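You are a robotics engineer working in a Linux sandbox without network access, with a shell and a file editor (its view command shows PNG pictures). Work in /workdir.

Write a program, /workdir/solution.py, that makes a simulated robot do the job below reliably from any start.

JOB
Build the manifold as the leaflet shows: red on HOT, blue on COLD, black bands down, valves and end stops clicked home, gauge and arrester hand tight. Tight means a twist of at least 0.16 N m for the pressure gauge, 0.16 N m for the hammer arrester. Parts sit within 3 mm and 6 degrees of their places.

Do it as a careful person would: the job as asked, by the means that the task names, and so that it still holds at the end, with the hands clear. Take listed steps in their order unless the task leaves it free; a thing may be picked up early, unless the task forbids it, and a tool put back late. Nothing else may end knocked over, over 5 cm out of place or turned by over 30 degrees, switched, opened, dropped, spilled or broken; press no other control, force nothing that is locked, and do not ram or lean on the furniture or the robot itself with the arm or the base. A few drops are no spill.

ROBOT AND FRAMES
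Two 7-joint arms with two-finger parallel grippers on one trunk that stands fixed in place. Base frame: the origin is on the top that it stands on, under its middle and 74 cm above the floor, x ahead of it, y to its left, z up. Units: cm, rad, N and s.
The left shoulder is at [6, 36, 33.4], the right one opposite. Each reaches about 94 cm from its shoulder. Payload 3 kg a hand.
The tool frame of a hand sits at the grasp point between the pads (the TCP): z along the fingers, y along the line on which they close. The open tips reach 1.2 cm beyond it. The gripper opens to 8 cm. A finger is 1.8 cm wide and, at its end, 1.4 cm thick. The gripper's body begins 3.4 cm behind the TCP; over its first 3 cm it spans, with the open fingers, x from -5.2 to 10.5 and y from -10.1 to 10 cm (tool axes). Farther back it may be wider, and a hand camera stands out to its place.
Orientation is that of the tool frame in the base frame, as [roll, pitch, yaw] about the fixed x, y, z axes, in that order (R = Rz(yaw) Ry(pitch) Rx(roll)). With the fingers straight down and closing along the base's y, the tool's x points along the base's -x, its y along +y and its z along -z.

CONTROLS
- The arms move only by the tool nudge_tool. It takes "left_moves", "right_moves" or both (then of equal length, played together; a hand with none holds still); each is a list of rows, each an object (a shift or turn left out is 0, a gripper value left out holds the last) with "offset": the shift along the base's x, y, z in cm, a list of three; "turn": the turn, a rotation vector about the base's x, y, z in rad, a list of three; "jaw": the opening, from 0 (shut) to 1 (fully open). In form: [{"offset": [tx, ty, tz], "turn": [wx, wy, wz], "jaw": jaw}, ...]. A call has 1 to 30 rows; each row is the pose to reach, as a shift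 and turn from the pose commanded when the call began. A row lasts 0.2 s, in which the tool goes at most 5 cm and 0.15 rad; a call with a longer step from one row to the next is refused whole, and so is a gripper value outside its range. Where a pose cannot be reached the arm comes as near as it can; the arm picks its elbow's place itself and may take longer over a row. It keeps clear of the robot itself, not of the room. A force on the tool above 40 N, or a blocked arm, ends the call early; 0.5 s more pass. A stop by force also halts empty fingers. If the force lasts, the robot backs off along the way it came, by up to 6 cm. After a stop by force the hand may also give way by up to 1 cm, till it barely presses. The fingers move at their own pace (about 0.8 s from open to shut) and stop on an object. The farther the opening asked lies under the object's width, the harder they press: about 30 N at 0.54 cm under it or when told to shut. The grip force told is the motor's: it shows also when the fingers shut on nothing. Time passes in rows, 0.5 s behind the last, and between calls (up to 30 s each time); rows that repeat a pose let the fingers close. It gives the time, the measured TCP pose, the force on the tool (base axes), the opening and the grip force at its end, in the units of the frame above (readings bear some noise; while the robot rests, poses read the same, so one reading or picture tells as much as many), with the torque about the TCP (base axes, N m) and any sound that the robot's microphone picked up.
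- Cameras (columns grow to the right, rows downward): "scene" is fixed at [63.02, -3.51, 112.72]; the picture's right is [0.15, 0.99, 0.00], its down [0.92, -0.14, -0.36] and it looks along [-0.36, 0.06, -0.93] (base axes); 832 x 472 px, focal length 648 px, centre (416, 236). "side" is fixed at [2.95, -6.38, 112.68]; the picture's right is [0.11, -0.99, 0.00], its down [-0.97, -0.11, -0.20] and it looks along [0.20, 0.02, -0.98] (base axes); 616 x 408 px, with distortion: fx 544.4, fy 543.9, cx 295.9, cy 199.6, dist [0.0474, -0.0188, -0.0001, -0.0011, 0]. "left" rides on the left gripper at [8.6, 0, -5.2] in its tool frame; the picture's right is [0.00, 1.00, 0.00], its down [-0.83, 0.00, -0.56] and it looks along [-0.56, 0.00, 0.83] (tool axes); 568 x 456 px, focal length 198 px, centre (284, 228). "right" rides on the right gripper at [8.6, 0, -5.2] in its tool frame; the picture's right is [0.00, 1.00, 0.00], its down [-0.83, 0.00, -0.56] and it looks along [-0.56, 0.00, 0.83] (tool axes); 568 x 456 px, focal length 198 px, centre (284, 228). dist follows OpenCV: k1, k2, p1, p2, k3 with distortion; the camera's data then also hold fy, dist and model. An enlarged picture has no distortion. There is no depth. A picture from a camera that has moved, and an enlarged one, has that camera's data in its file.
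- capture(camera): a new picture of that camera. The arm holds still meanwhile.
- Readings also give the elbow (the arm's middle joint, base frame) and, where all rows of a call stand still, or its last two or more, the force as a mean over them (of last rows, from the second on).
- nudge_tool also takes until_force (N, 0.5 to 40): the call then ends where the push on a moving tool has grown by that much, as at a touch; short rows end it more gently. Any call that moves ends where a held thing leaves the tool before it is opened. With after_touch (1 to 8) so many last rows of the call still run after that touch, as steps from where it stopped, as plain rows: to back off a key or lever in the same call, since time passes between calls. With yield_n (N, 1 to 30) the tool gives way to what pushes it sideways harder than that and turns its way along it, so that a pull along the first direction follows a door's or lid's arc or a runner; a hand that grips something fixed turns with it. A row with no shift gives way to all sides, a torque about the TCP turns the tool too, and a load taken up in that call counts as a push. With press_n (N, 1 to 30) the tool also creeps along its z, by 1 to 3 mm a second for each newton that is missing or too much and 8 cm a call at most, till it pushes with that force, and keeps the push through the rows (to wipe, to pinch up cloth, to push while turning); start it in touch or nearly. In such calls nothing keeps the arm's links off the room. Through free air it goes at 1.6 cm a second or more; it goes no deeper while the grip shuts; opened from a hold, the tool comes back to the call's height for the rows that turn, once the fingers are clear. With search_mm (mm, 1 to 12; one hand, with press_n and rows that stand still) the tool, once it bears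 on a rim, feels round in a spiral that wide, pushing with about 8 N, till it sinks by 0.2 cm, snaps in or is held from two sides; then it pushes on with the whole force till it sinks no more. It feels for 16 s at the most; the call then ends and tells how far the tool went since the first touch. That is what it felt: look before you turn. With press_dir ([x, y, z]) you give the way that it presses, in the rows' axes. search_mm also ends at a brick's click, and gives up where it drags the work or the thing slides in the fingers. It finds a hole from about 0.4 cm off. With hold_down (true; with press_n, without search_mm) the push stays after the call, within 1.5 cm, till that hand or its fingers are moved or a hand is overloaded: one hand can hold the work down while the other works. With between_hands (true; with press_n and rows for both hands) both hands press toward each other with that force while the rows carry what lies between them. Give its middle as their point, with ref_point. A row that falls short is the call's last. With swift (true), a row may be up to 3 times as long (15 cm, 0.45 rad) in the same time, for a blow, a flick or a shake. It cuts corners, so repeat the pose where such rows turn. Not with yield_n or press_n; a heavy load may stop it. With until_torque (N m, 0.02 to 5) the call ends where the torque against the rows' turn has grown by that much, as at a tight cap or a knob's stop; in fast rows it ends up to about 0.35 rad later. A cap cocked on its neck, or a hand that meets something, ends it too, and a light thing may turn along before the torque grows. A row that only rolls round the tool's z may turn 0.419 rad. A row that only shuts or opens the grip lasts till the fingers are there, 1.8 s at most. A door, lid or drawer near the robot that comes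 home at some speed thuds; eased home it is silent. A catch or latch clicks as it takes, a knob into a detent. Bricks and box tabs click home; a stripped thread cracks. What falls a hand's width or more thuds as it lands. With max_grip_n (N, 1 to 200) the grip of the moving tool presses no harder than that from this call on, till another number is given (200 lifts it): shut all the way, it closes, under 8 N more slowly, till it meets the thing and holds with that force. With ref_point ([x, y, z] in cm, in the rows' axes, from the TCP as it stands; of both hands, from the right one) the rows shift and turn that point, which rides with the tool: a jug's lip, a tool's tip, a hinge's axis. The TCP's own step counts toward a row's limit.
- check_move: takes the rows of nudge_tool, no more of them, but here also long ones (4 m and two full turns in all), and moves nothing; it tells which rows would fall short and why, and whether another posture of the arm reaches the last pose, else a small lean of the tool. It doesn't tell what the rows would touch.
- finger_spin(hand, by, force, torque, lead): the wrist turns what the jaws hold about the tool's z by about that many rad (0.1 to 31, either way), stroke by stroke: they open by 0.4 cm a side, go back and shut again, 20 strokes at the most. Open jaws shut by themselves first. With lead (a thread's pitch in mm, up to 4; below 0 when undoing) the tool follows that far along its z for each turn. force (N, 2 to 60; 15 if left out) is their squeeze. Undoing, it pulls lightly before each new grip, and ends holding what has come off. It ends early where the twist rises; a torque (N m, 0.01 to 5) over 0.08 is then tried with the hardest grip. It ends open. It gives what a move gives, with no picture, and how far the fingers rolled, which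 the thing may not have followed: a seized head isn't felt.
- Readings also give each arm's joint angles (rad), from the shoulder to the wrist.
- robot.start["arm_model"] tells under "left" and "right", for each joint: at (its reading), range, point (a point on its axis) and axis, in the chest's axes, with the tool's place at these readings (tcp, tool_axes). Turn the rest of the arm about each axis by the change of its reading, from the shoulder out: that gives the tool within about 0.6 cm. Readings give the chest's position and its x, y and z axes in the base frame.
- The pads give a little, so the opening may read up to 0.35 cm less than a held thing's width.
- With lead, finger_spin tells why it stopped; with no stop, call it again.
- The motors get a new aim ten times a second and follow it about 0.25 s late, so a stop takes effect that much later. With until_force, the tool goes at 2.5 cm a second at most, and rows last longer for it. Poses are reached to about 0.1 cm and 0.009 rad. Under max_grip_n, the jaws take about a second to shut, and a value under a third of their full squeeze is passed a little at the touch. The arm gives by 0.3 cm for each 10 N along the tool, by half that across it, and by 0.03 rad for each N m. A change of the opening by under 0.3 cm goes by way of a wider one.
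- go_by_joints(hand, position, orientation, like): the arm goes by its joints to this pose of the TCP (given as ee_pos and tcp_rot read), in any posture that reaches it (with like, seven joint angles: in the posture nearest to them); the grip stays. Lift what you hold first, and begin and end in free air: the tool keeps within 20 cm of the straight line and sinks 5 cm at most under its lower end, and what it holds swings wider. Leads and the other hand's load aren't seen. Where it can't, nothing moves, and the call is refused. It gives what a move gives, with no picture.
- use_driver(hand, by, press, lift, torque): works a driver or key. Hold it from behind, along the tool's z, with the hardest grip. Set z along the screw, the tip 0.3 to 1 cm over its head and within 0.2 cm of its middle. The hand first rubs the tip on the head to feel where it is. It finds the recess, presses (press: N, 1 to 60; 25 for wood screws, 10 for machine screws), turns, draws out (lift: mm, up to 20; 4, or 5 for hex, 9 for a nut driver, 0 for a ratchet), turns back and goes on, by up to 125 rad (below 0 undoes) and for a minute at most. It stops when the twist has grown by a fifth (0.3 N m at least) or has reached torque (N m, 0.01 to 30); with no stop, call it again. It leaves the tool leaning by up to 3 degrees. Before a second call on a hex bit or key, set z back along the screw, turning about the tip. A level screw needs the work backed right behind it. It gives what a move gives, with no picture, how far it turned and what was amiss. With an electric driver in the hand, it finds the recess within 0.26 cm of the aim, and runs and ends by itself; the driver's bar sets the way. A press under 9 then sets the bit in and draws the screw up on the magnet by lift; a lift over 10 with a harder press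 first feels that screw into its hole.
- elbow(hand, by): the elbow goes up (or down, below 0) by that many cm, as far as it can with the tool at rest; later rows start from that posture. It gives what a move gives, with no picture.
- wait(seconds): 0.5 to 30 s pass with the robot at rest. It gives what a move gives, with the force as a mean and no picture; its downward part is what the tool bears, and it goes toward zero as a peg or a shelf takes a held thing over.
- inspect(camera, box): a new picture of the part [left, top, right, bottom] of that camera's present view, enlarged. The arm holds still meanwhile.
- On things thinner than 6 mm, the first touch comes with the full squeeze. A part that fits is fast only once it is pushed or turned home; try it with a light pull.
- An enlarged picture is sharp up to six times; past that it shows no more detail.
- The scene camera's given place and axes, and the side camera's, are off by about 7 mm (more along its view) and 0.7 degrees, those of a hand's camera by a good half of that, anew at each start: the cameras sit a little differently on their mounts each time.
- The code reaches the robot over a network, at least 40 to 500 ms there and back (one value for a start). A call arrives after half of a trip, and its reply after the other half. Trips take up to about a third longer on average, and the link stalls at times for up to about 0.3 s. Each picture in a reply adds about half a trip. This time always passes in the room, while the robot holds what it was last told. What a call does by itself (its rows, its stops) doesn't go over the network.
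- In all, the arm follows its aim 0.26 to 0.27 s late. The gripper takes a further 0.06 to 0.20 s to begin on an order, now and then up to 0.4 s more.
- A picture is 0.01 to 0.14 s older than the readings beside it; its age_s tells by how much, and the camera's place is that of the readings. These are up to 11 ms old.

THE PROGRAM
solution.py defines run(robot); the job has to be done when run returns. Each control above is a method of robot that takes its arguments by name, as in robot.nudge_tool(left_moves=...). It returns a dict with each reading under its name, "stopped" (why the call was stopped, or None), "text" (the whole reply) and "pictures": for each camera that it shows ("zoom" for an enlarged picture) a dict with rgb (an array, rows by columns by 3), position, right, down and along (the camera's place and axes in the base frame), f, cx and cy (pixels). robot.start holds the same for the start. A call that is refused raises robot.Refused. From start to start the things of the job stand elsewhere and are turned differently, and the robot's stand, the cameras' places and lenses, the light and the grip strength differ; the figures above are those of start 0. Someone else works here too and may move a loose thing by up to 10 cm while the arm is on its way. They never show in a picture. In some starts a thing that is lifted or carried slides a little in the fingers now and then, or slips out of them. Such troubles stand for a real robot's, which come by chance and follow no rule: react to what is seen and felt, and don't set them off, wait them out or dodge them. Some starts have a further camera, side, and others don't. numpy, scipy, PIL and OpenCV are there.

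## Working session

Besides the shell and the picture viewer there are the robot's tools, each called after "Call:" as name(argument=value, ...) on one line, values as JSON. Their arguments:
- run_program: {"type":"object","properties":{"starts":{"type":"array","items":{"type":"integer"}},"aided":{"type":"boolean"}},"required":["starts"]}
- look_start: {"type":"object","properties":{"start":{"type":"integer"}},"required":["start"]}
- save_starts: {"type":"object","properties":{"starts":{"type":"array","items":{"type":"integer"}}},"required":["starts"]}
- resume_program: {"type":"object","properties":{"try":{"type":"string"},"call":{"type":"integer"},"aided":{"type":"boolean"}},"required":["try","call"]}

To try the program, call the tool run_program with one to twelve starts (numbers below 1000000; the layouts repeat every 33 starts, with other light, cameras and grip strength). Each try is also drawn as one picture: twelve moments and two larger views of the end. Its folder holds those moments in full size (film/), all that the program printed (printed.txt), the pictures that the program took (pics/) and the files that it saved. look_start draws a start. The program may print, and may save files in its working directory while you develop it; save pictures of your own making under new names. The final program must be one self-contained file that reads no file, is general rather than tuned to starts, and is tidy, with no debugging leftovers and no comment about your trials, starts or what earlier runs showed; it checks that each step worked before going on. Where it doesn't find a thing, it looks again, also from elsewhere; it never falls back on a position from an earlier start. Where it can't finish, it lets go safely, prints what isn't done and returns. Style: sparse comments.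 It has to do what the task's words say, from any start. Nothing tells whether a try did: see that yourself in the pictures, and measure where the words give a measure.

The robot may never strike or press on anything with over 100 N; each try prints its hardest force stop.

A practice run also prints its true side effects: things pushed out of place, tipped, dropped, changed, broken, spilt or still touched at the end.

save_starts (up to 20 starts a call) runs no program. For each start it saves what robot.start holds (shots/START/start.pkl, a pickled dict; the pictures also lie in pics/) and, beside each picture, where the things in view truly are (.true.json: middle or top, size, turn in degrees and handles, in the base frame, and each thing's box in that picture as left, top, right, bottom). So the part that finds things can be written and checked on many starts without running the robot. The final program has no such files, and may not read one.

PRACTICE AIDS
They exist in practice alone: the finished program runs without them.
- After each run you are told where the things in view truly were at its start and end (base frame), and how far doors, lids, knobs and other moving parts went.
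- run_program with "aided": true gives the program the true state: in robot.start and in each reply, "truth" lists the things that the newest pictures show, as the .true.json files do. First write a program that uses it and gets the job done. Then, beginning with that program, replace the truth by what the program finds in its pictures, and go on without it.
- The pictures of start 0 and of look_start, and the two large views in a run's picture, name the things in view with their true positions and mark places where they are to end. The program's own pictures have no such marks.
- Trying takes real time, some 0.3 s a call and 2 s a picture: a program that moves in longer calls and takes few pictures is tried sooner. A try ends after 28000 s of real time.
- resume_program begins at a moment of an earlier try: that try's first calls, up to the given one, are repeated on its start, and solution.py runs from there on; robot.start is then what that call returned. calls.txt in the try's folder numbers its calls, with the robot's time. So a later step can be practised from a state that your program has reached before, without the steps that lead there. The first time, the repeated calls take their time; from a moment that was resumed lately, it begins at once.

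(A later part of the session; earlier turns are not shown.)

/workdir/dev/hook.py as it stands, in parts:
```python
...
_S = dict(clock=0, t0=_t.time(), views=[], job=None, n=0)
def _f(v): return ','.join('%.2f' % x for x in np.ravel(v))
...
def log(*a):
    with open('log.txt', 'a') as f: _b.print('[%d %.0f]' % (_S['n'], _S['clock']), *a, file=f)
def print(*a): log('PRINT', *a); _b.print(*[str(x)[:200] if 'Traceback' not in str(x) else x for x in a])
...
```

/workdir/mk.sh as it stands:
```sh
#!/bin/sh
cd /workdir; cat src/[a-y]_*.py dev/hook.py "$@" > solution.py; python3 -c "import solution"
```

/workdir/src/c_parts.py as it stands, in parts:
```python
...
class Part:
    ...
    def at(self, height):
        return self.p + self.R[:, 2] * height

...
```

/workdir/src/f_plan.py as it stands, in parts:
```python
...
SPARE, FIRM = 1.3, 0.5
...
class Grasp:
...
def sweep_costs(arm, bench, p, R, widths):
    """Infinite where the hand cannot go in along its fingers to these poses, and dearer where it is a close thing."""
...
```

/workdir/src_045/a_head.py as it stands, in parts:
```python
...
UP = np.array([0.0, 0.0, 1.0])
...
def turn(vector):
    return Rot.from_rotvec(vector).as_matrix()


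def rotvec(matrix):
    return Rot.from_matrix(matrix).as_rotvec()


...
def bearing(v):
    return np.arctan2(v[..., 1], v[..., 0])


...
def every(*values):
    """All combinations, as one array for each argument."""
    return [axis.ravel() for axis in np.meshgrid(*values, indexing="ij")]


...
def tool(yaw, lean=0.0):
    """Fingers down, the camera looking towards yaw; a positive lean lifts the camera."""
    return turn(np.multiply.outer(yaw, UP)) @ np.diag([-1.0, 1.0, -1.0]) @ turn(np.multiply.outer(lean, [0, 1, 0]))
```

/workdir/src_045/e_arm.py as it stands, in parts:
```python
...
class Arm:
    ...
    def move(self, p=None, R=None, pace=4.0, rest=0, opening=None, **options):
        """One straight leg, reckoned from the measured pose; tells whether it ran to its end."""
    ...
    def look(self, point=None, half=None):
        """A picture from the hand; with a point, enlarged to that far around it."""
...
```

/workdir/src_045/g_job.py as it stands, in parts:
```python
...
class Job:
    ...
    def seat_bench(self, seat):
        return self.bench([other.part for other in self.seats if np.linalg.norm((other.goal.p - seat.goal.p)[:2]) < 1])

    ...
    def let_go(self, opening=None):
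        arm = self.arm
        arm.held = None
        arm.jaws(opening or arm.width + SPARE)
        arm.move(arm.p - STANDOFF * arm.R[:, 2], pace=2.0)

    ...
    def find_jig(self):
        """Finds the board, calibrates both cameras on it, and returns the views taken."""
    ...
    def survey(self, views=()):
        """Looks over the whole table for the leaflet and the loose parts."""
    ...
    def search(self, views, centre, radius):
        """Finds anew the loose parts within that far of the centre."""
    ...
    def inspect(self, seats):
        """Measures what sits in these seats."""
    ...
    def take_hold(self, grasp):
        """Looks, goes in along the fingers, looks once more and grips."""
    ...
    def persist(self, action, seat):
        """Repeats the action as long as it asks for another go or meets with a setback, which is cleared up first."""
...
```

View /workdir/v/a.png

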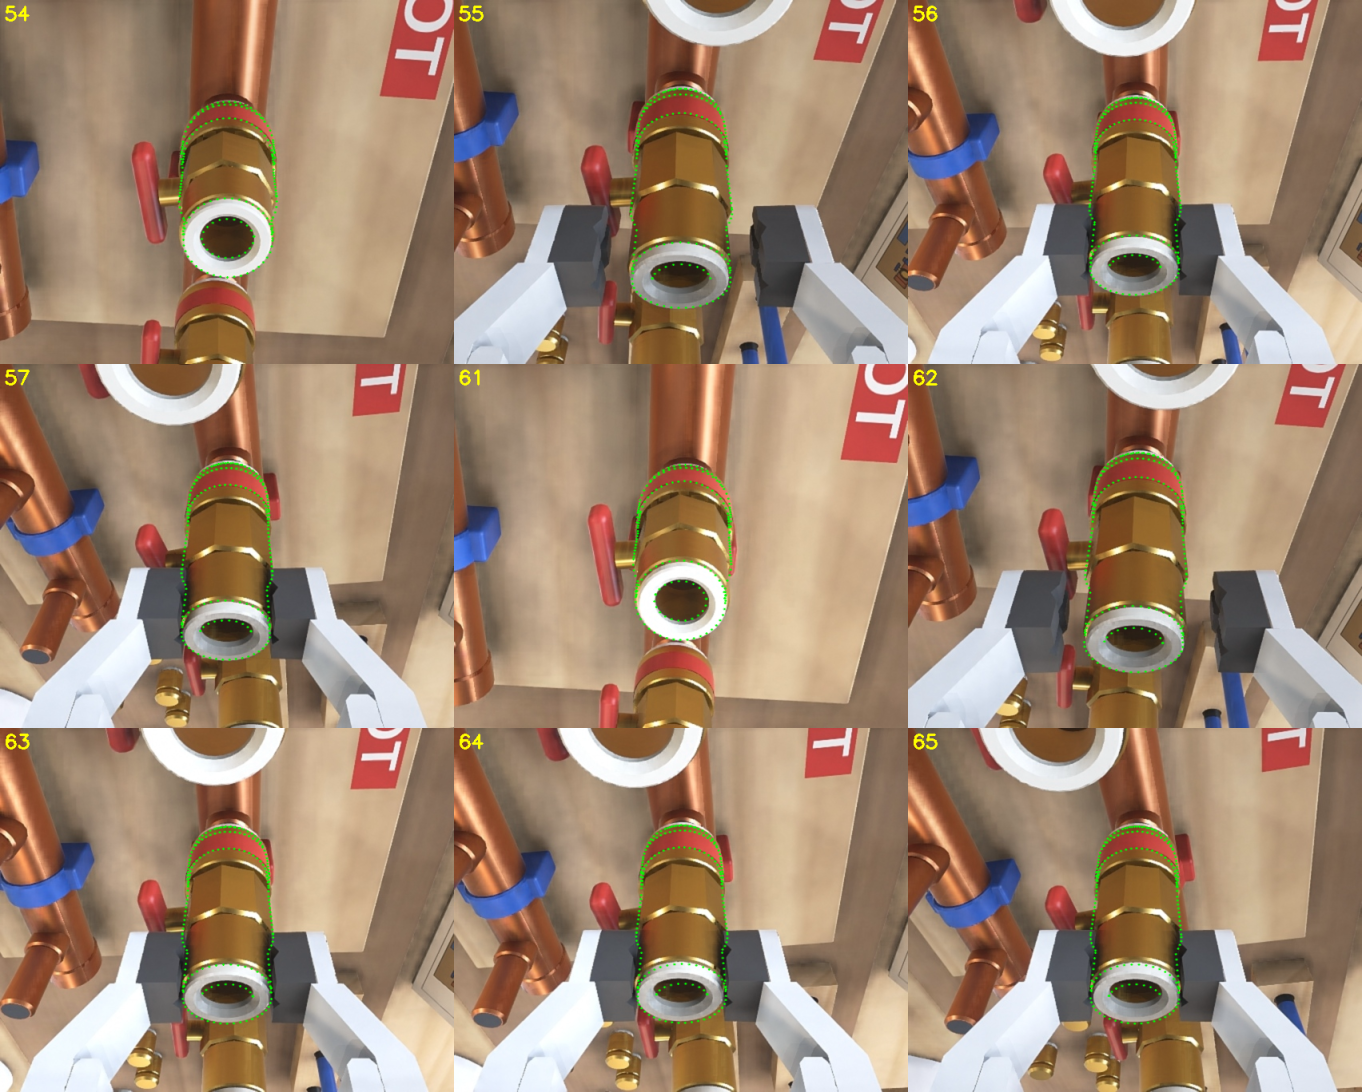

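```bash
cd /workdir; cat > dev/t_vst.py <<'EOF'
import re,glob,sys,numpy as np
rows=[]
for f in sorted(sum([glob.glob(f'/workdir/runs/{r}_*/log.txt') for r in sys.argv[1:]],[])):
    hold=None; info={}; done=set()
    for l in open(f):
        m=re.search(r'hold v(\d+) (\w+) d (\S+) (\S+) m(\S+) y(\S+) l(\S+)',l)
        if m: hold=(float(m[4].split(',')[2]),float(m[6]),float(m[7]))
        m=re.search(r'insert (valve \d on \w+) True',l)
        if m: info[m[1]]=hold; done.discard(m[1])
        m=re.search(r'inspect v\d+ (valve \d on \w+) True d \S+ r (\S+) m\S+ \| T \S+ y(-?\d+)',l)
        if m and m[1] not in done and m[1] in info:
            done.add(m[1]); rows.append((f.split('/')[-2],m[1],*info[m[1]],float(m[2].split(',')[2]),int(m[3])+90))
A=np.array([r[2:] for r in rows]); print(len(A))
for lo,hi in ((0,.5),(.5,1),(1,1.5),(1.5,2),(2,2.5),(2.5,3.2)):
    k=(abs(A[:,1])>=lo)&(abs(A[:,1])<hi); print(lo,hi,k.sum(),'seen',(A[k,0]!=0).mean().round(2) if k.any() else 0,np.sort(abs(A[k,4]))[::-1][:14], 'meas err',np.sort(abs(A[k,3]-A[k,4]))[::-1][:3].round(1))
for r in rows:
    if abs(r[-1])>3: print(r)
EOF
python3 dev/t_vst.py 037 041 045
```

```text
210
0 0.5 45 seen 0.87 [5. 4. 3. 3. 2. 2. 2. 2. 1. 1. 1. 1. 1. 1.] meas err [3.7 2.6 2.5]
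0.5 1 81 seen 0.96 [7. 3. 3. 3. 3. 2. 2. 2. 2. 2. 2. 2. 2. 2.] meas err [20.1 14.4  5.4]
1 1.5 37 seen 0.89 [7. 4. 3. 3. 3. 3. 3. 3. 3. 3. 2. 2. 2. 2.] meas err [20.7 14.6  3.3]
1.5 2 11 seen 0.36 [3. 3. 3. 2. 2. 1. 1. 1. 1. 1. 0.] meas err [6.2 5.  1.1]
2 2.5 11 seen 0.27 [3. 3. 3. 2. 1. 1. 1. 1. 0. 0. 0.] meas err [8.7 6.2 3. ]
2.5 3.2 25 seen 0.56 [164. 161.  12.  12.  10.   2.   1.   1.   1.   1.   1.   1.   1.   1.] meas err [3.6 2.6 2.5]
('037_start20', 'valve 2 on HOT', 0.88, -1.23, 0.3, 0.67, 4)
('037_start8', 'valve 1 on HOT', -5.68, -1.01, 0.15, 6.34, 7)
('037_start8', 'valve 2 on HOT', 0.0, -2.67, 0.3, 11.33, 12)
('041_start18', 'valve 3 on COLD', 2.2, 2.58, 0.6, 158.37, 161)
('041_start23', 'valve 3 on HOT', 3.6, 2.52, 0.59, 12.47, 12)
('041_start26', 'valve 3 on HOT', -0.02, 2.54, 0.44, 161.69, 164)
('041_start28', 'valve 1 on COLD', -0.01, -0.34, 0.16, -3.73, -4)
('045_start18', 'valve 2 on HOT', 3.69, -0.58, 0.44, -7.39, -7)
('045_start2', 'valve 2 on HOT', 0.0, 0.49, 0.14, 3.19, 5)
('045_start5', 'valve 2 on HOT', 0.0, 3.13, 0.45, 8.98, 10)
```

```bash
cd /workdir; grep -n "^HANDLE\|^VALVE\|^HANDLE_POINTS" -A3 src/c_parts.py | head -30; grep -n "def hulls" -A14 src/c_parts.py; grep -n "def hand_boxes" -A14 src/*.py; ls dev | tr '\n' ' '; cat dev/x_tw*.py 2>/dev/null | head -40
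```

```text
79:VALVE = Shape("valve", (0, 0.25, 1.2, WHITE, WHITE), (0.25, 2.1, 1.35, BRASS, BRASS), (0.65, 1.52, 1.42, PAINT, PAINT),
80-              (2.1, 4.1, 1.32, BRASS, BRASS), (4.1, 5.75, 1.12, BRASS, BRASS), (5.75, 5.98, 1.1, WHITE, WHITE),
81-              (-0.01, 5.99, 0.66, BORE, BORE))
82-RISER = Shape("riser", (0, 7.8, 0.45, PAINT, PAINT), (0.13, 7.67, 0.615, PAINT, PAINT), (2.0, 2.48, 0.63, BLACK, BLACK), sunk=1.9)
--
87:HANDLE = Shape("handle", (0, 3.0, 0.15, PAINT, PAINT), (0.12, 2.88, 0.29, PAINT, PAINT))
88:HANDLE_POINTS = np.array(every([2.05, 2.35], np.linspace(-1.35, 1.35, 10), [2.85, 3.1, 3.35])).T
89-
90-
91-@dataclass(eq=False)
142:    def hulls(self, grow=0.0):
143-        """Its convex pieces, each as points around it."""
144-        spokes = heading(np.linspace(0, 2 * np.pi, 16, endpoint=False))
145-        pieces = [np.r_[spokes * (r + grow) + UP * (low - grow), spokes * (r + grow) + UP * (high + grow)]
146-                  for low, high, r in self.shape.stack[:, :3]]
147-        if self.shape is VALVE:
148-            pieces.append(box([1.0, -1.5, 2.6], [2.5, 1.5, 3.6], grow))
149-        return [self.p + piece @ self.R.T for piece in pieces]
150-
151-
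152-# What a pixel that looks like each material (columns) says for a surface of each material (rows).
153-WORTH = np.float32([[1.0, 0.4, 0.0, 0.0, 0.5, 0.3, -0.8],
154-                    [0.0, 1.0, 0.2, -0.8, 0.2, 0.0, -0.8],
155-                    [-0.3, 0.1, 1.0, -0.8, -0.3, 0.0, -0.8],
156-                    [-0.3, -0.5, -0.8, 1.0, -0.3, 0.0, -0.8],
src/b_view.py:17:def hand_boxes(width, grow=0.0):
src/b_view.py-18-    """The gripper in its tool frame: the fingers, the palm, and then what lies behind the camera."""
src/b_view.py-19-    half = width / 2
src/b_view.py-20-    finger = [box([-0.9, half, -0.8], [0.9, half + 1.4, 1.2], grow), box([-1.05, half, -3.6], [1.05, half + 2.6, -0.8], grow)]
src/b_view.py-21-    return [*finger, *(piece * [1, -1, 1] for piece in finger), box([-2.0, -10.3, -5.5], [2.0, 10.3, -3.5], grow),
src/b_view.py-22-            box([-3.1, -10.3, -12], [3.1, 10.3, -5.5], grow), box([-3.6, -1.6, -8.5], [10.8, 1.6, -3.4], grow),
src/b_view.py-23-            box([-5.3, -1.6, -8.5], [-3.6, 1.6, -4.45], grow), box([-4.0, -9.5, -17], [4.0, 9.5, -12], grow),
src/b_view.py-24-            box([-4.5, -4.5, -26], [4.5, 4.5, -12], grow)]
src/b_view.py-25-
src/b_view.py-26-
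src/b_view.py-27-class Camera:
src/b_view.py-28-    """A hand camera: the error of its mount and the colour that it gives bare wood."""
src/b_view.py-29-
src/b_view.py-30-    def __init__(self):
src/b_view.py-31-        self.error = np.zeros(6)
base.py cal0.pkl cal1.pkl cal11.pkl cal12.pkl cal14.pkl cal18.pkl cal19.pkl cal21.pkl cal22.pkl cal23.pkl cal3.pkl cal4.pkl cal6.pkl cal8.pkl collect1.py dry.py ed.py geo1.py geo2.py geo3.py geo4.py geo5.py geo6.py hdl.pkl hook.py kin.py lib.py only_survey.py parts0.pkl parts1.pkl parts11.pkl parts12.pkl parts14.pkl parts18.pkl parts19.pkl parts21.pkl parts22.pkl parts23.pkl parts3.pkl parts4.pkl parts6.pkl parts8.pkl probe.pkl rv.py stubs.pkl t18.py t_23.py t_23b.py t_23c.py t_28.py t_board.py t_cal.py t_cls.py t_cover.py t_det.py t_dim.py t_dress.py t_dress2.py t_dress3.py t_dress4.py t_h2.py t_h3.py t_hand.py t_hdl.py t_hdl2.py t_hold.py t_hold2.py t_hold3.py t_lie.py t_like.py t_list.py t_mv.py t_ortho.py t_plan.py t_port.py t_probe.py t_probe2.py t_probe3.py t_ref.py t_sc.py t_ss.py t_survey.py t_tr.py t_tr2.py t_vst.py t_yaw.py x_probe.py x_touch.py x_valve.py 
```

```bash
cd /workdir; cat > dev/x_hex.py <<'EOF'

def _build(self):
    self.survey(self.find_jig())
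    step = self.steps[1]
    for seat, off in zip(step, (0.2, -0.2, 0.35)):
        R0 = seat.goal.R
        seat.goal = replace(seat.goal, R=turn(UP * off) @ R0)
        self.persist(self.fit, seat)
        seat.goal = replace(seat.goal, R=turn(-UP * off) @ seat.goal.R)
    self.inspect(step)
    for seat, (ks, height) in zip(step, (((1, 2, 4, 5), 4.8), ((0, 3), 3.9), ((0, 3), 4.4))):
        arm, part, aim, bench = self.arm, seat.part, seat.goal, self.seat_bench(seat)
        R = tool(*every(bearing(aim.R[:, 0]) + np.array(ks) * np.pi / 3, 0.0))
        now = part.R @ aim.R.T @ R
        p = np.tile(part.at(height), (len(R), 1))
        cost = sum(sweep_costs(arm, bench, p, axes, [2.6 + SPARE]) for axes in (R, now))
        log('costs', cost)
        k = np.argmin(cost)
        self.take_hold(Grasp(cost[k], arm, part, p[k], now[k], 2.6 + SPARE))
        log('  M', _f(arm.moment), 'F', _f(arm.force))
        def T():
            arm.look(part.middle, 5)
            return [t['yaw'] for t in _S.get('truth', []) if 'centre' in t and np.linalg.norm(t['centre'] - seat.goal.middle) < 1.5]
        log('  gripped: tool', np.degrees(rotvec(arm.R @ R[k].T)[2]), 'truth', T())
        for _ in range(5):
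            off = rotvec(R[k] @ arm.R.T)[2]
            arm.move(R=turn(UP * np.clip(off, -0.1, 0.1)) @ arm.R, rest=2)
            log('  tool', '%.1f' % np.degrees(rotvec(arm.R @ R[k].T)[2]), 'w', arm.width, 'M', _f(arm.moment), 'F', _f(arm.force), 'truth', T())
            if abs(off) < 0.02: break
        seat.part = seat.aim()
        self.let_go()
    self.inspect(step)
Job.build = _build
EOF
./mk.sh dev/x_hex.py
```

```text
(no output)
```

Call:
run_program(starts=[15,16,25], aided=true)

```text
start 15: the program ran to its end; ended at 548 s after 363 calls; force stops 0; side effects: none; picture: runs/046_start15/film.png
truly, at the start (base frame, cm): red riser pipe middle [45.0, -34.5, 4.8], turned -90.0 degrees; blue riser pipe middle [45.0, -27.5, 4.8], turned -90.0 degrees; blue riser pipe middle [45.0, -20.5, 4.8], turned -90.0 degrees; red riser pipe middle [37.5, -34.5, 4.8], turned -90.0 degrees; blue riser pipe middle [37.5, -27.5, 4.8], turned -90.0 degrees; red riser pipe middle [37.5, -20.5, 4.8], turned -90.0 degrees; red stop valve middle [23.5, 39.0, 3.9], turned -90.0 degrees; blue stop valve middle [23.5, 32.0, 3.9], turned -90.0 degrees; blue stop valve middle [23.5, 25.0, 3.9], turned -90.0 degrees; red stop valve middle [33.1, 38.9, 3.9], turned -170.0 degrees; blue stop valve middle [31.0, 32.0, 3.9], turned -90.0 degrees; red stop valve middle [31.0, 25.0, 3.9], turned -90.0 degrees; push-fit end stop middle [21.9, -17.4, 2.2], turned -77.0 degrees; push-fit end stop middle [23.8, -28.4, 2.2], turned -75.0 degrees; push-fit end stop middle [24.5, -41.4, 2.2], turned 167.0 degrees; push-fit end stop middle [45.1, -16.9, 2.2], turned 95.0 degrees
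truly, at the end (base frame, cm): red riser pipe middle [45.0, -34.5, 4.8], turned -90.0 degrees; blue riser pipe middle [45.0, -27.5, 4.8], turned -90.0 degrees; blue riser pipe middle [45.0, -20.5, 4.8], turned -90.0 degrees; red riser pipe middle [37.5, -34.5, 4.8], turned -90.0 degrees; blue riser pipe middle [37.5, -27.5, 4.8], turned -90.0 degrees; red riser pipe middle [37.5, -20.5, 4.8], turned -90.0 degrees; red stop valve middle [36.8, -8.5, 10.7], turned -90.0 degrees; blue stop valve middle [23.5, 32.0, 3.9], turned -90.0 degrees; blue stop valve middle [23.5, 25.0, 3.9], turned -90.0 degrees; red stop valve middle [36.8, -1.5, 10.7], turned -91.0 degrees; blue stop valve middle [31.0, 32.0, 3.9], turned -90.0 degrees; red stop valve middle [36.8, 5.5, 10.7], turned -89.0 degrees; push-fit end stop middle [21.9, -17.4, 2.2], turned -77.0 degrees; push-fit end stop middle [23.8, -28.4, 2.2], turned -75.0 degrees; push-fit end stop middle [24.5, -41.4, 2.2], turned 167.0 degrees; push-fit end stop middle [45.1, -16.9, 2.2], turned 95.0 degrees
Not done: gauge on COLD, arrester on HOT, valve 1 on COLD, valve 2 on COLD, valve 3 on COLD, riser 1 on HOT, riser 2 on HOT, riser 3 on HOT, riser 1 on COLD, riser 2 on COLD, riser 3 on COLD, end stop

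start 16: the program ran to its end; ended at 492 s after 352 calls; force stops 0; side effects: none; picture: runs/046_start16/film.png
truly, at the start (base frame, cm): red riser pipe middle [50.0, -39.5, 4.8], turned -90.0 degrees; blue riser pipe middle [50.0, -32.5, 4.8], turned -90.0 degrees; blue riser pipe middle [50.0, -25.5, 4.8], turned -90.0 degrees; red riser pipe middle [42.5, -39.5, 4.8], turned -90.0 degrees; blue riser pipe middle [42.5, -32.5, 4.8], turned -90.0 degrees; red riser pipe middle [42.5, -25.5, 4.8], turned -90.0 degrees; red stop valve middle [28.5, 34.0, 3.9], turned -90.0 degrees; blue stop valve middle [28.5, 27.0, 3.9], turned -90.0 degrees; blue stop valve middle [28.5, 20.0, 3.9], turned -90.0 degrees; red stop valve middle [38.6, 34.5, 3.9], turned 159.0 degrees; blue stop valve middle [36.0, 27.0, 3.9], turned -90.0 degrees; red stop valve middle [36.0, 20.0, 3.9], turned -90.0 degrees; push-fit end stop middle [27.5, -25.5, 2.2], turned -90.0 degrees; push-fit end stop middle [27.5, -32.5, 2.2], turned -90.0 degrees; push-fit end stop middle [22.3, -35.9, 2.2], turned -70.0 degrees; push-fit end stop middle [38.2, -25.8, 2.2], turned -90.0 degrees
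truly, at the end (base frame, cm): red riser pipe middle [50.0, -39.5, 4.8], turned -90.0 degrees; blue riser pipe middle [50.0, -32.5, 4.8], turned -90.0 degrees; blue riser pipe middle [50.0, -25.5, 4.8], turned -90.0 degrees; red riser pipe middle [42.5, -39.5, 4.8], turned -90.0 degrees; blue riser pipe middle [42.5, -32.5, 4.8], turned -90.0 degrees; red riser pipe middle [42.5, -25.5, 4.8], turned -90.0 degrees; red stop valve middle [41.8, -13.5, 10.8], turned -92.0 degrees; blue stop valve middle [28.5, 27.0, 3.9], turned -90.0 degrees; blue stop valve middle [28.5, 20.0, 3.9], turned -90.0 degrees; red stop valve middle [41.8, -6.5, 10.7], turned -91.0 degrees; blue stop valve middle [36.0, 27.0, 3.9], turned -90.0 degrees; red stop valve middle [41.8, 0.5, 10.8], turned -89.0 degrees; push-fit end stop middle [27.5, -25.5, 2.2], turned -90.0 degrees; push-fit end stop middle [27.5, -32.5, 2.2], turned -90.0 degrees; push-fit end stop middle [22.3, -35.9, 2.2], turned -70.0 degrees; push-fit end stop middle [38.2, -25.8, 2.2], turned -90.0 degrees
Not done: gauge on COLD, arrester on HOT, valve 1 on COLD, valve 2 on COLD, valve 3 on COLD, riser 1 on HOT, riser 2 on HOT, riser 3 on HOT, riser 1 on COLD, riser 2 on COLD, riser 3 on COLD, end stop

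start 25: the program ran to its end; ended at 546 s after 365 calls; force stops 1, the hardest at 40 N; side effects: none; picture: runs/046_start25/film.png
truly, at the start (base frame, cm): red riser pipe middle [50.0, -34.5, 4.8], turned -90.0 degrees; blue riser pipe middle [50.0, -27.5, 4.8], turned -90.0 degrees; blue riser pipe middle [50.0, -20.5, 4.8], turned -90.0 degrees; red riser pipe middle [42.5, -34.5, 4.8], turned -90.0 degrees; blue riser pipe middle [42.5, -27.5, 4.8], turned -90.0 degrees; red riser pipe middle [42.5, -20.5, 4.8], turned -90.0 degrees; red stop valve middle [28.5, 39.0, 3.9], turned -90.0 degrees; blue stop valve middle [28.5, 32.0, 3.9], turned -90.0 degrees; blue stop valve middle [28.5, 25.0, 3.9], turned -90.0 degrees; red stop valve middle [36.0, 39.0, 3.9], turned -90.0 degrees; blue stop valve middle [36.0, 32.0, 3.9], turned -90.0 degrees; red stop valve middle [36.0, 25.0, 3.9], turned -90.0 degrees; push-fit end stop middle [29.9, -22.4, 2.2], turned -127.0 degrees; push-fit end stop middle [22.6, -26.7, 2.2], turned 68.0 degrees; push-fit end stop middle [24.6, -43.2, 1.3], turned 8.0 degrees; push-fit end stop middle [37.3, -19.3, 2.2], turned 87.0 degrees
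truly, at the end (base frame, cm): red riser pipe middle [50.0, -34.5, 4.8], turned -90.0 degrees; blue riser pipe middle [50.0, -27.5, 4.8], turned -90.0 degrees; blue riser pipe middle [50.0, -20.5, 4.8], turned -90.0 degrees; red riser pipe middle [42.5, -34.5, 4.8], turned -90.0 degrees; blue riser pipe middle [42.5, -27.5, 4.8], turned -90.0 degrees; red riser pipe middle [42.5, -20.5, 4.8], turned -90.0 degrees; red stop valve middle [41.8, -8.5, 10.7], turned -90.0 degrees; blue stop valve middle [28.5, 32.0, 3.9], turned -90.0 degrees; blue stop valve middle [28.5, 25.0, 3.9], turned -90.0 degrees; red stop valve middle [41.8, -1.5, 10.7], turned -90.0 degrees; blue stop valve middle [36.0, 32.0, 3.9], turned -90.0 degrees; red stop valve middle [41.7, 5.5, 10.7], turned -89.0 degrees; push-fit end stop middle [29.9, -22.4, 2.2], turned -127.0 degrees; push-fit end stop middle [22.6, -26.7, 2.2], turned 68.0 degrees; push-fit end stop middle [24.6, -43.2, 1.3], turned 8.0 degrees; push-fit end stop middle [37.3, -19.3, 2.2], turned 87.0 degrees
Not done: gauge on COLD, arrester on HOT, valve 1 on COLD, valve 2 on COLD, valve 3 on COLD, riser 1 on HOT, riser 2 on HOT, riser 3 on HOT, riser 1 on COLD, riser 2 on COLD, riser 3 on COLD, end stop
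```

```bash
cd /workdir; for s in 15 16 25; do echo == $s; awk '/inspect v/{f=1} f' runs/046_start$s/log.txt | cut -c1-150; done; grep -n stopped runs/046_start25/log.txt
```

```text
== 15
[276 426] inspect v37 valve 1 on HOT True d 0.00,-0.01,0.03 r 0.23,0.13,14.04 m0.81 | T -0.01,-0.10,0.03 y-77 t0
[276 426] inspect v37 valve 2 on HOT True d 0.03,0.01,0.04 r -0.08,1.06,-10.21 m0.76 | T -0.01,0.10,0.03 y-100 t1
[276 426] inspect v37 valve 3 on HOT True d 0.01,-0.01,0.03 r 0.20,0.35,20.53 m0.84 | T -0.02,-0.20,0.03 y-69 t1
[276 426] costs [0.08 0.13  inf 3.22]
[276 426] GRASP left rval(37.30,5.51,7.71 m0.81) y-1.85 l0.00 cost 0.1 open 3.9
[280 432]   joints left -0.14,-0.20,0.93,2.57,0.25,0.71,-1.25 37.27,5.46,20.51 y-1.84 l0.00 roll -0.28
[287 443]   held rval(-0.10,-0.00,4.92 ax -0.00,-0.00,-1.00 m0.94) w 2.62
[287 443]   M -0.02,-0.04,0.00 F -0.60,0.18,0.44
[288 443]   gripped: tool 12.544674315859378 truth [-77.0]
[290 445]   tool 7.0 w 2.62 M 0.04,0.05,0.07 F -3.05,1.05,0.65 truth [-82.0]
[292 447]   tool 1.0 w 2.62 M -0.03,-0.03,0.00 F -0.60,-0.68,0.13 truth [-88.0]
[294 449]   tool 0.3 w 2.62 M -0.01,-0.02,0.08 F 0.96,-0.38,-0.03 truth [-89.0]
[296 452] costs [3.56 3.56]
[296 452] GRASP left rval(37.29,-1.48,7.72 m0.76) y-0.18 l0.02 cost 3.6 open 3.9
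[300 458]   joints left -0.38,0.13,1.24,2.40,-0.16,0.71,0.80 37.56,-1.49,19.58 y-0.18 l0.02 roll 1.46
[308 471]   held rval(-0.02,-0.00,3.89 ax -0.01,-0.00,-1.00 m0.73) w 2.65
[308 471]   M 0.02,0.00,0.00 F -0.04,0.10,0.17
[309 471]   gripped: tool -8.847791198868608 truth [-100.0]
[311 473]   tool -3.2 w 2.65 M 0.01,-0.03,-0.01 F -0.16,-0.16,0.35 truth [-94.0]
[313 474]   tool 0.2 w 2.63 M 0.01,-0.03,-0.11 F 0.06,0.00,-0.03 truth [-91.0]
[315 476]   tool 0.2 w 2.63 M -0.03,-0.04,-0.13 F -0.29,0.02,0.35 truth [-91.0]
[317 480] costs [4.19 4.33]
[317 480] GRASP left rval(37.31,-8.50,7.71 m0.84) y-2.78 l-0.01 cost 4.2 open 3.9
[321 487]   joints left -0.33,0.68,1.36,2.16,-0.82,0.99,-1.27 37.39,-8.54,20.15 y-2.77 l-0.00 roll -1.03
[329 499]   held rval(-0.05,0.00,4.38 ax -0.00,-0.00,-1.00 m0.91) w 2.65
[329 499]   M -0.02,0.02,0.00 F 0.01,0.14,-0.02
[330 499]   gripped: tool 20.230528445678793 truth [-69.0]
[332 501]   tool 14.7 w 2.65 M 0.01,0.06,0.08 F 0.38,-0.20,-0.22 truth [-75.0]
[334 503]   tool 9.1 w 2.65 M 0.02,-0.01,0.04 F -0.22,-0.46,-0.14 truth [-81.0]
[336 505]   tool 3.2 w 2.65 M 0.01,-0.02,0.03 F 0.31,-0.57,0.14 truth [-86.0]
[338 507]   tool 0.2 w 2.65 M -0.01,-0.04,0.09 F 0.24,-0.33,-0.11 truth [-89.0]
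[340 508]   tool -0.2 w 2.65 M -0.01,-0.01,0.08 F -0.16,-0.06,-0.03 truth [-90.0]
[346 520]   joints left -2.30,0.82,2.29,2.21,-0.58,1.55,0.19 45.10,50.05,44.40 y0.00 l-0.00 roll 0.44
[346 520]   unwind left -2.30,0.82,2.29,2.21,-0.58,1.55,0.19
[347 525]    -> -0.37,-0.46,0.02,2.25,0.01,1.35,-0.35
[360 542]   track 0.05,0.03,0.00 -0.0024
[360 542] inspect v60 valve 1 on HOT True d 0.01,0.01,-0.03 r -0.61,0.29,1.49 m0.78 | T -0.04,-0.01,0.03 y-89 t1
[360 542] inspect v60 valve 2 on HOT True d 0.02,0.02,0.01 r -0.50,0.67,-0.54 m0.80 | T -0.03,-0.01,0.03 y-91 t1
[360 542] inspect v60 valve 3 on HOT True d 0.00,0.01,-0.03 r -0.28,0.11,0.62 m0.81 | T -0.02,-0.01,0.03 y-90 t0
[363 548] PRINT Not done: gauge on COLD, arrester on HOT, valve 1 on COLD, valve 2 on COLD, valve 3 on COLD, riser 1 on HOT, riser 2 on HOT, riser 3 o
[363 548] end
== 16
[273 394] inspect v37 valve 1 on HOT True d -0.01,-0.01,0.04 r 0.41,0.15,9.77 m0.80 | T -0.01,-0.13,0.12 y-80 t0
[273 394] inspect v37 valve 2 on HOT True d 0.01,-0.01,-0.10 r 0.90,-0.21,-9.09 m0.82 | T -0.05,0.07,0.02 y-100 t0
[273 394] inspect v37 valve 3 on HOT True d -0.00,-0.03,-0.05 r 0.68,-0.09,21.63 m0.83 | T -0.10,-0.23,0.02 y-70 t0
[273 394] costs [0.09 0.12  inf 3.42]
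[273 394] GRASP left rval(42.29,0.54,7.72 m0.80) y-1.92 l0.01 cost 0.1 open 3.9
[283 409]   held rval(0.06,-0.00,4.99 ax 0.00,-0.00,-1.00 m0.94) w 2.62
[283 409]   M -0.02,0.01,0.00 F -0.27,0.22,0.01
[284 409]   gripped: tool 8.977281630434474 truth [-80.0]
[286 411]   tool 3.4 w 2.62 M -0.03,0.00,0.09 F 0.07,0.05,0.01 truth [-85.0]
[288 413]   tool -0.0 w 2.62 M 0.07,0.12,0.09 F -3.06,1.43,3.13 truth [-89.0]
[290 414]   tool -0.1 w 2.62 M 0.02,0.10,0.03 F -0.46,0.02,0.35 truth [-89.0]
[292 418] costs [4.39 4.4 ]
[292 418] GRASP left rval(42.38,-6.43,7.58 m0.82) y2.99 l0.00 cost 4.4 open 3.9
[302 433]   held rval(-0.05,-0.00,3.90 ax 0.00,-0.00,-1.00 m0.90) w 2.65
[302 433]   M 0.00,-0.03,0.00 F 0.06,0.30,0.30
[303 433]   gripped: tool -9.061051799957125 truth [-100.0]
[305 434]   tool -3.8 w 2.65 M -0.03,0.00,-0.05 F 0.01,0.33,0.17 truth [-95.0]
[307 436]   tool 0.3 w 2.65 M -0.03,-0.01,-0.09 F 0.04,0.06,0.21 truth [-91.0]
[309 438]   tool 0.0 w 2.65 M -0.02,0.01,0.09 F -0.31,-0.27,-0.16 truth [-91.0]
[311 441] costs [5.13 5.3 ]
[311 441] GRASP left rval(42.39,-13.47,7.63 m0.83) y-2.76 l0.00 cost 5.1 open 3.9
[322 456]   held rval(-0.08,-0.00,4.37 ax 0.00,-0.00,-1.00 m0.90) w 2.63
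[322 456]   M -0.02,-0.01,-0.01 F 0.33,0.38,0.07
[323 456]   gripped: tool 21.650123208902716 truth [-70.0]
[325 458]   tool 16.3 w 2.63 M -0.04,-0.03,-0.01 F 0.41,-0.53,-0.59 truth [-75.0]
[327 460]   tool 10.4 w 2.63 M 0.01,0.00,0.04 F 0.72,-0.10,0.03 truth [-81.0]
[329 462]   tool 4.6 w 2.63 M -0.02,0.00,0.10 F -0.19,-0.31,0.37 truth [-87.0]
[331 463]   tool 0.2 w 2.63 M -0.02,-0.05,0.05 F 0.46,0.16,-0.36 truth [-91.0]
[333 465]   tool -0.2 w 2.63 M -0.06,-0.03,0.12 F 0.01,-0.36,-0.03 truth [-92.0]
[349 485] inspect v60 valve 1 on HOT True d 0.01,-0.01,0.07 r -0.11,0.27,1.27 m0.83 | T 0.04,-0.01,0.13 y-89 t0
[349 485] inspect v60 valve 2 on HOT True d 0.00,-0.01,-0.04 r 0.35,0.72,-0.54 m0.77 | T -0.01,-0.01,0.03 y-91 t0
[349 485] inspect v60 valve 3 on HOT True d 0.01,-0.01,0.05 r 0.84,0.12,-1.69 m0.82 | T -0.06,-0.01,0.13 y-92 t1
[352 491] PRINT Not done: gauge on COLD, arrester on HOT, valve 1 on COLD, valve 2 on COLD, valve 3 on COLD, riser 1 on HOT, riser 2 on HOT, riser 3 o
[352 491] end
== 25
[278 423] inspect v37 valve 1 on HOT True d 0.02,-0.00,-0.04 r 0.38,0.83,12.73 m0.80 | T 0.04,-0.12,0.03 y-78 t0
[278 423] inspect v37 valve 2 on HOT True d 0.01,0.00,0.00 r -0.12,0.42,-14.41 m0.79 | T 0.01,0.18,0.03 y-105 t0
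[278 423] inspect v37 valve 3 on HOT True d 0.03,-0.00,0.02 r 0.17,0.76,22.76 m0.86 | T 0.08,-0.22,0.03 y-68 t1
[278 423] costs [0.1  0.11  inf  inf]
[278 423] GRASP left rval(42.24,5.53,7.64 m0.80) y-1.87 l0.00 cost 0.1 open 3.9
[289 442]   held rval(-0.06,0.00,4.91 ax -0.00,-0.00,-1.00 m0.90) w 2.57
[289 442]   M 0.00,-0.06,0.00 F 3.16,-0.74,0.12
[290 442]   gripped: tool 11.574769532976543 truth [-78.0]
[292 443]   tool 6.1 w 2.57 M 0.01,-0.08,0.11 F 2.74,-1.29,0.15 truth [-83.0]
[294 445]   tool 0.2 w 2.57 M -0.08,-0.14,0.11 F 3.79,-1.65,-0.07 truth [-89.0]
[296 447]   tool 0.2 w 2.57 M -0.03,-0.10,0.04 F 3.91,-1.98,-0.03 truth [-89.0]
[298 451] costs [3.58 3.54]
[298 451] GRASP left rval(42.27,-1.48,7.68 m0.79) y-0.25 l0.01 cost 3.5 open 3.9
[309 469]   held rval(-0.03,0.00,3.93 ax 0.01,-0.00,-1.00 m0.70) w 2.65
[309 469]   M -0.04,0.01,0.00 F -0.02,0.00,0.07
[310 469]   gripped: tool -14.972304066520508 truth [-105.0]
[312 470]   tool -9.4 w 2.65 M -0.02,-0.02,-0.03 F -0.35,-0.36,-0.47 truth [-99.0]
[314 472]   tool -3.7 w 2.65 M 0.03,-0.02,-0.11 F 0.96,2.46,-0.04 truth [-94.0]
[316 474]   tool -0.0 w 2.65 M 0.05,0.09,-0.11 F -2.48,1.59,0.69 truth [-90.0]
[318 476]   tool 0.2 w 2.65 M 0.03,-0.01,-0.08 F -0.60,3.31,0.27 truth [-90.0]
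[320 480] costs [4.2  4.33]
[320 480] GRASP left rval(42.30,-8.48,7.70 m0.86) y-2.74 l-0.01 cost 4.2 open 3.9
[324 487]   joints left 0.03,0.38,0.89,2.09,-0.38,0.84,-1.59 42.40,-8.43,20.08 y-2.74 l-0.01 roll -1.07
[333 501]   held rval(-0.03,-0.00,4.46 ax 0.00,0.00,-1.00 m0.92) w 2.6
[333 501]   M -0.02,-0.02,-0.02 F 0.18,0.20,0.18
[334 501]   gripped: tool 21.898710927272866 truth [-68.0]
[336 503]   tool 16.3 w 2.6 M -0.05,-0.01,0.05 F -1.04,-0.56,-0.03 truth [-73.0]
[338 505]   tool 10.5 w 2.6 M -0.06,-0.02,0.08 F -0.31,-0.17,0.17 truth [-79.0]
[340 507]   tool 4.7 w 2.6 M -0.13,-0.02,0.07 F -0.43,-3.00,0.05 truth [-85.0]
[342 509]   tool -0.2 w 2.6 M -0.10,0.05,-0.02 F -1.40,-0.17,2.47 truth [-90.0]
[344 510]   tool -0.2 w 2.6 M -0.05,0.00,0.04 F -0.77,-2.36,2.23 truth [-90.0]
[361 536]   track 0.00,0.04,0.00 0.0010
[361 536] inspect v61 valve 1 on HOT True d -0.00,0.01,-0.00 r -0.10,-0.24,0.15 m0.79 | T -0.06,-0.03,0.03 y-89 t1
[361 536] inspect v61 valve 2 on HOT True d 0.01,-0.01,-0.02 r -0.06,0.75,-0.33 m0.79 | T 0.03,-0.03,0.03 y-90 t0
[361 536] inspect v61 valve 3 on HOT True d 0.02,-0.03,-0.01 r 1.48,0.66,0.95 m0.79 | T 0.02,-0.03,0.03 y-90 t1
[365 546] PRINT Not done: gauge on COLD, arrester on HOT, valve 1 on COLD, valve 2 on COLD, valve 3 on COLD, riser 1 on HOT, riser 2 on HOT, riser 3 o
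[365 546] end
22:[228 354]   stopped: stopped in row 1 (left hand): the force on the tool passed its limit at 40 N (the readings are from after the stop); the commanded pose is now the mea
```

```bash
cd /workdir; sed -n 18,25p runs/046_start25/log.txt | cut -c1-200; python3 - <<'EOF'
import re,glob,numpy as np
D={}
for f in glob.glob('/workdir/runs/045_*/log.txt')+glob.glob('/workdir/runs/041_*/log.txt'):
    for l in open(f):
        m=re.search(r'inspect v\d+ (valve|riser|end stop) \d on \w+ True d (\S+) r (\S+) m',l)
        if m:
            d=np.array(m[2].split(','),float); r=np.array(m[3].split(','),float)
            D.setdefault(m[1],[]).append((np.hypot(*d[:2]),np.hypot(*r[:2]),abs(r[2])))
for k,v in D.items(): print(k,len(v),np.percentile(v,[50,90,97,100],axis=0).round(2).T)
EOF
```

```text
[187 289]   hold v30 True d -0.00,0.02,0.01 0.14,-0.19,-1.25 m0.75 y-0.75 l0.14
[195 303]   touch 42.27,-1.44,9.26 F -0.49,-1.66,2.43
[214 331]   insert valve 2 on HOT True -0.02,0.01,-0.08
[217 334] GRASP left rval(28.90,38.99,0.90 m0.82) y-0.61 l0.60 cost 2.7 open 3.7
[228 354]   stopped: stopped in row 1 (left hand): the force on the tool passed its limit at 40 N (the readings are from after the stop); the commanded pose is now the mea
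[228 354]   held rval(-3.13,0.00,4.70 ax 0.55,-0.00,-0.83 m0.91) w 2.34
[235 363]   track -0.05,-0.02,-0.00 0.0022
[236 363]   hold v34 True d -0.08,0.02,-0.11 2.47,-1.47,-3.55 m0.88 y-0.28 l0.58
valve 208 [[2.0000e-02 4.0000e-02 6.0000e-02 1.0000e-01]
 [5.8000e-01 1.2500e+00 1.6200e+00 1.9400e+00]
 [1.3700e+00 5.2300e+00 5.4030e+01 1.6169e+02]]
riser 139 [[0.07 0.13 0.16 0.18]
 [0.54 0.99 1.15 1.52]
 [0.   0.   0.   0.  ]]
end stop 120 [[0.09 0.17 0.22 0.42]
 [1.31 1.92 2.17 2.47]
 [0.   0.01 0.01 0.01]]
```

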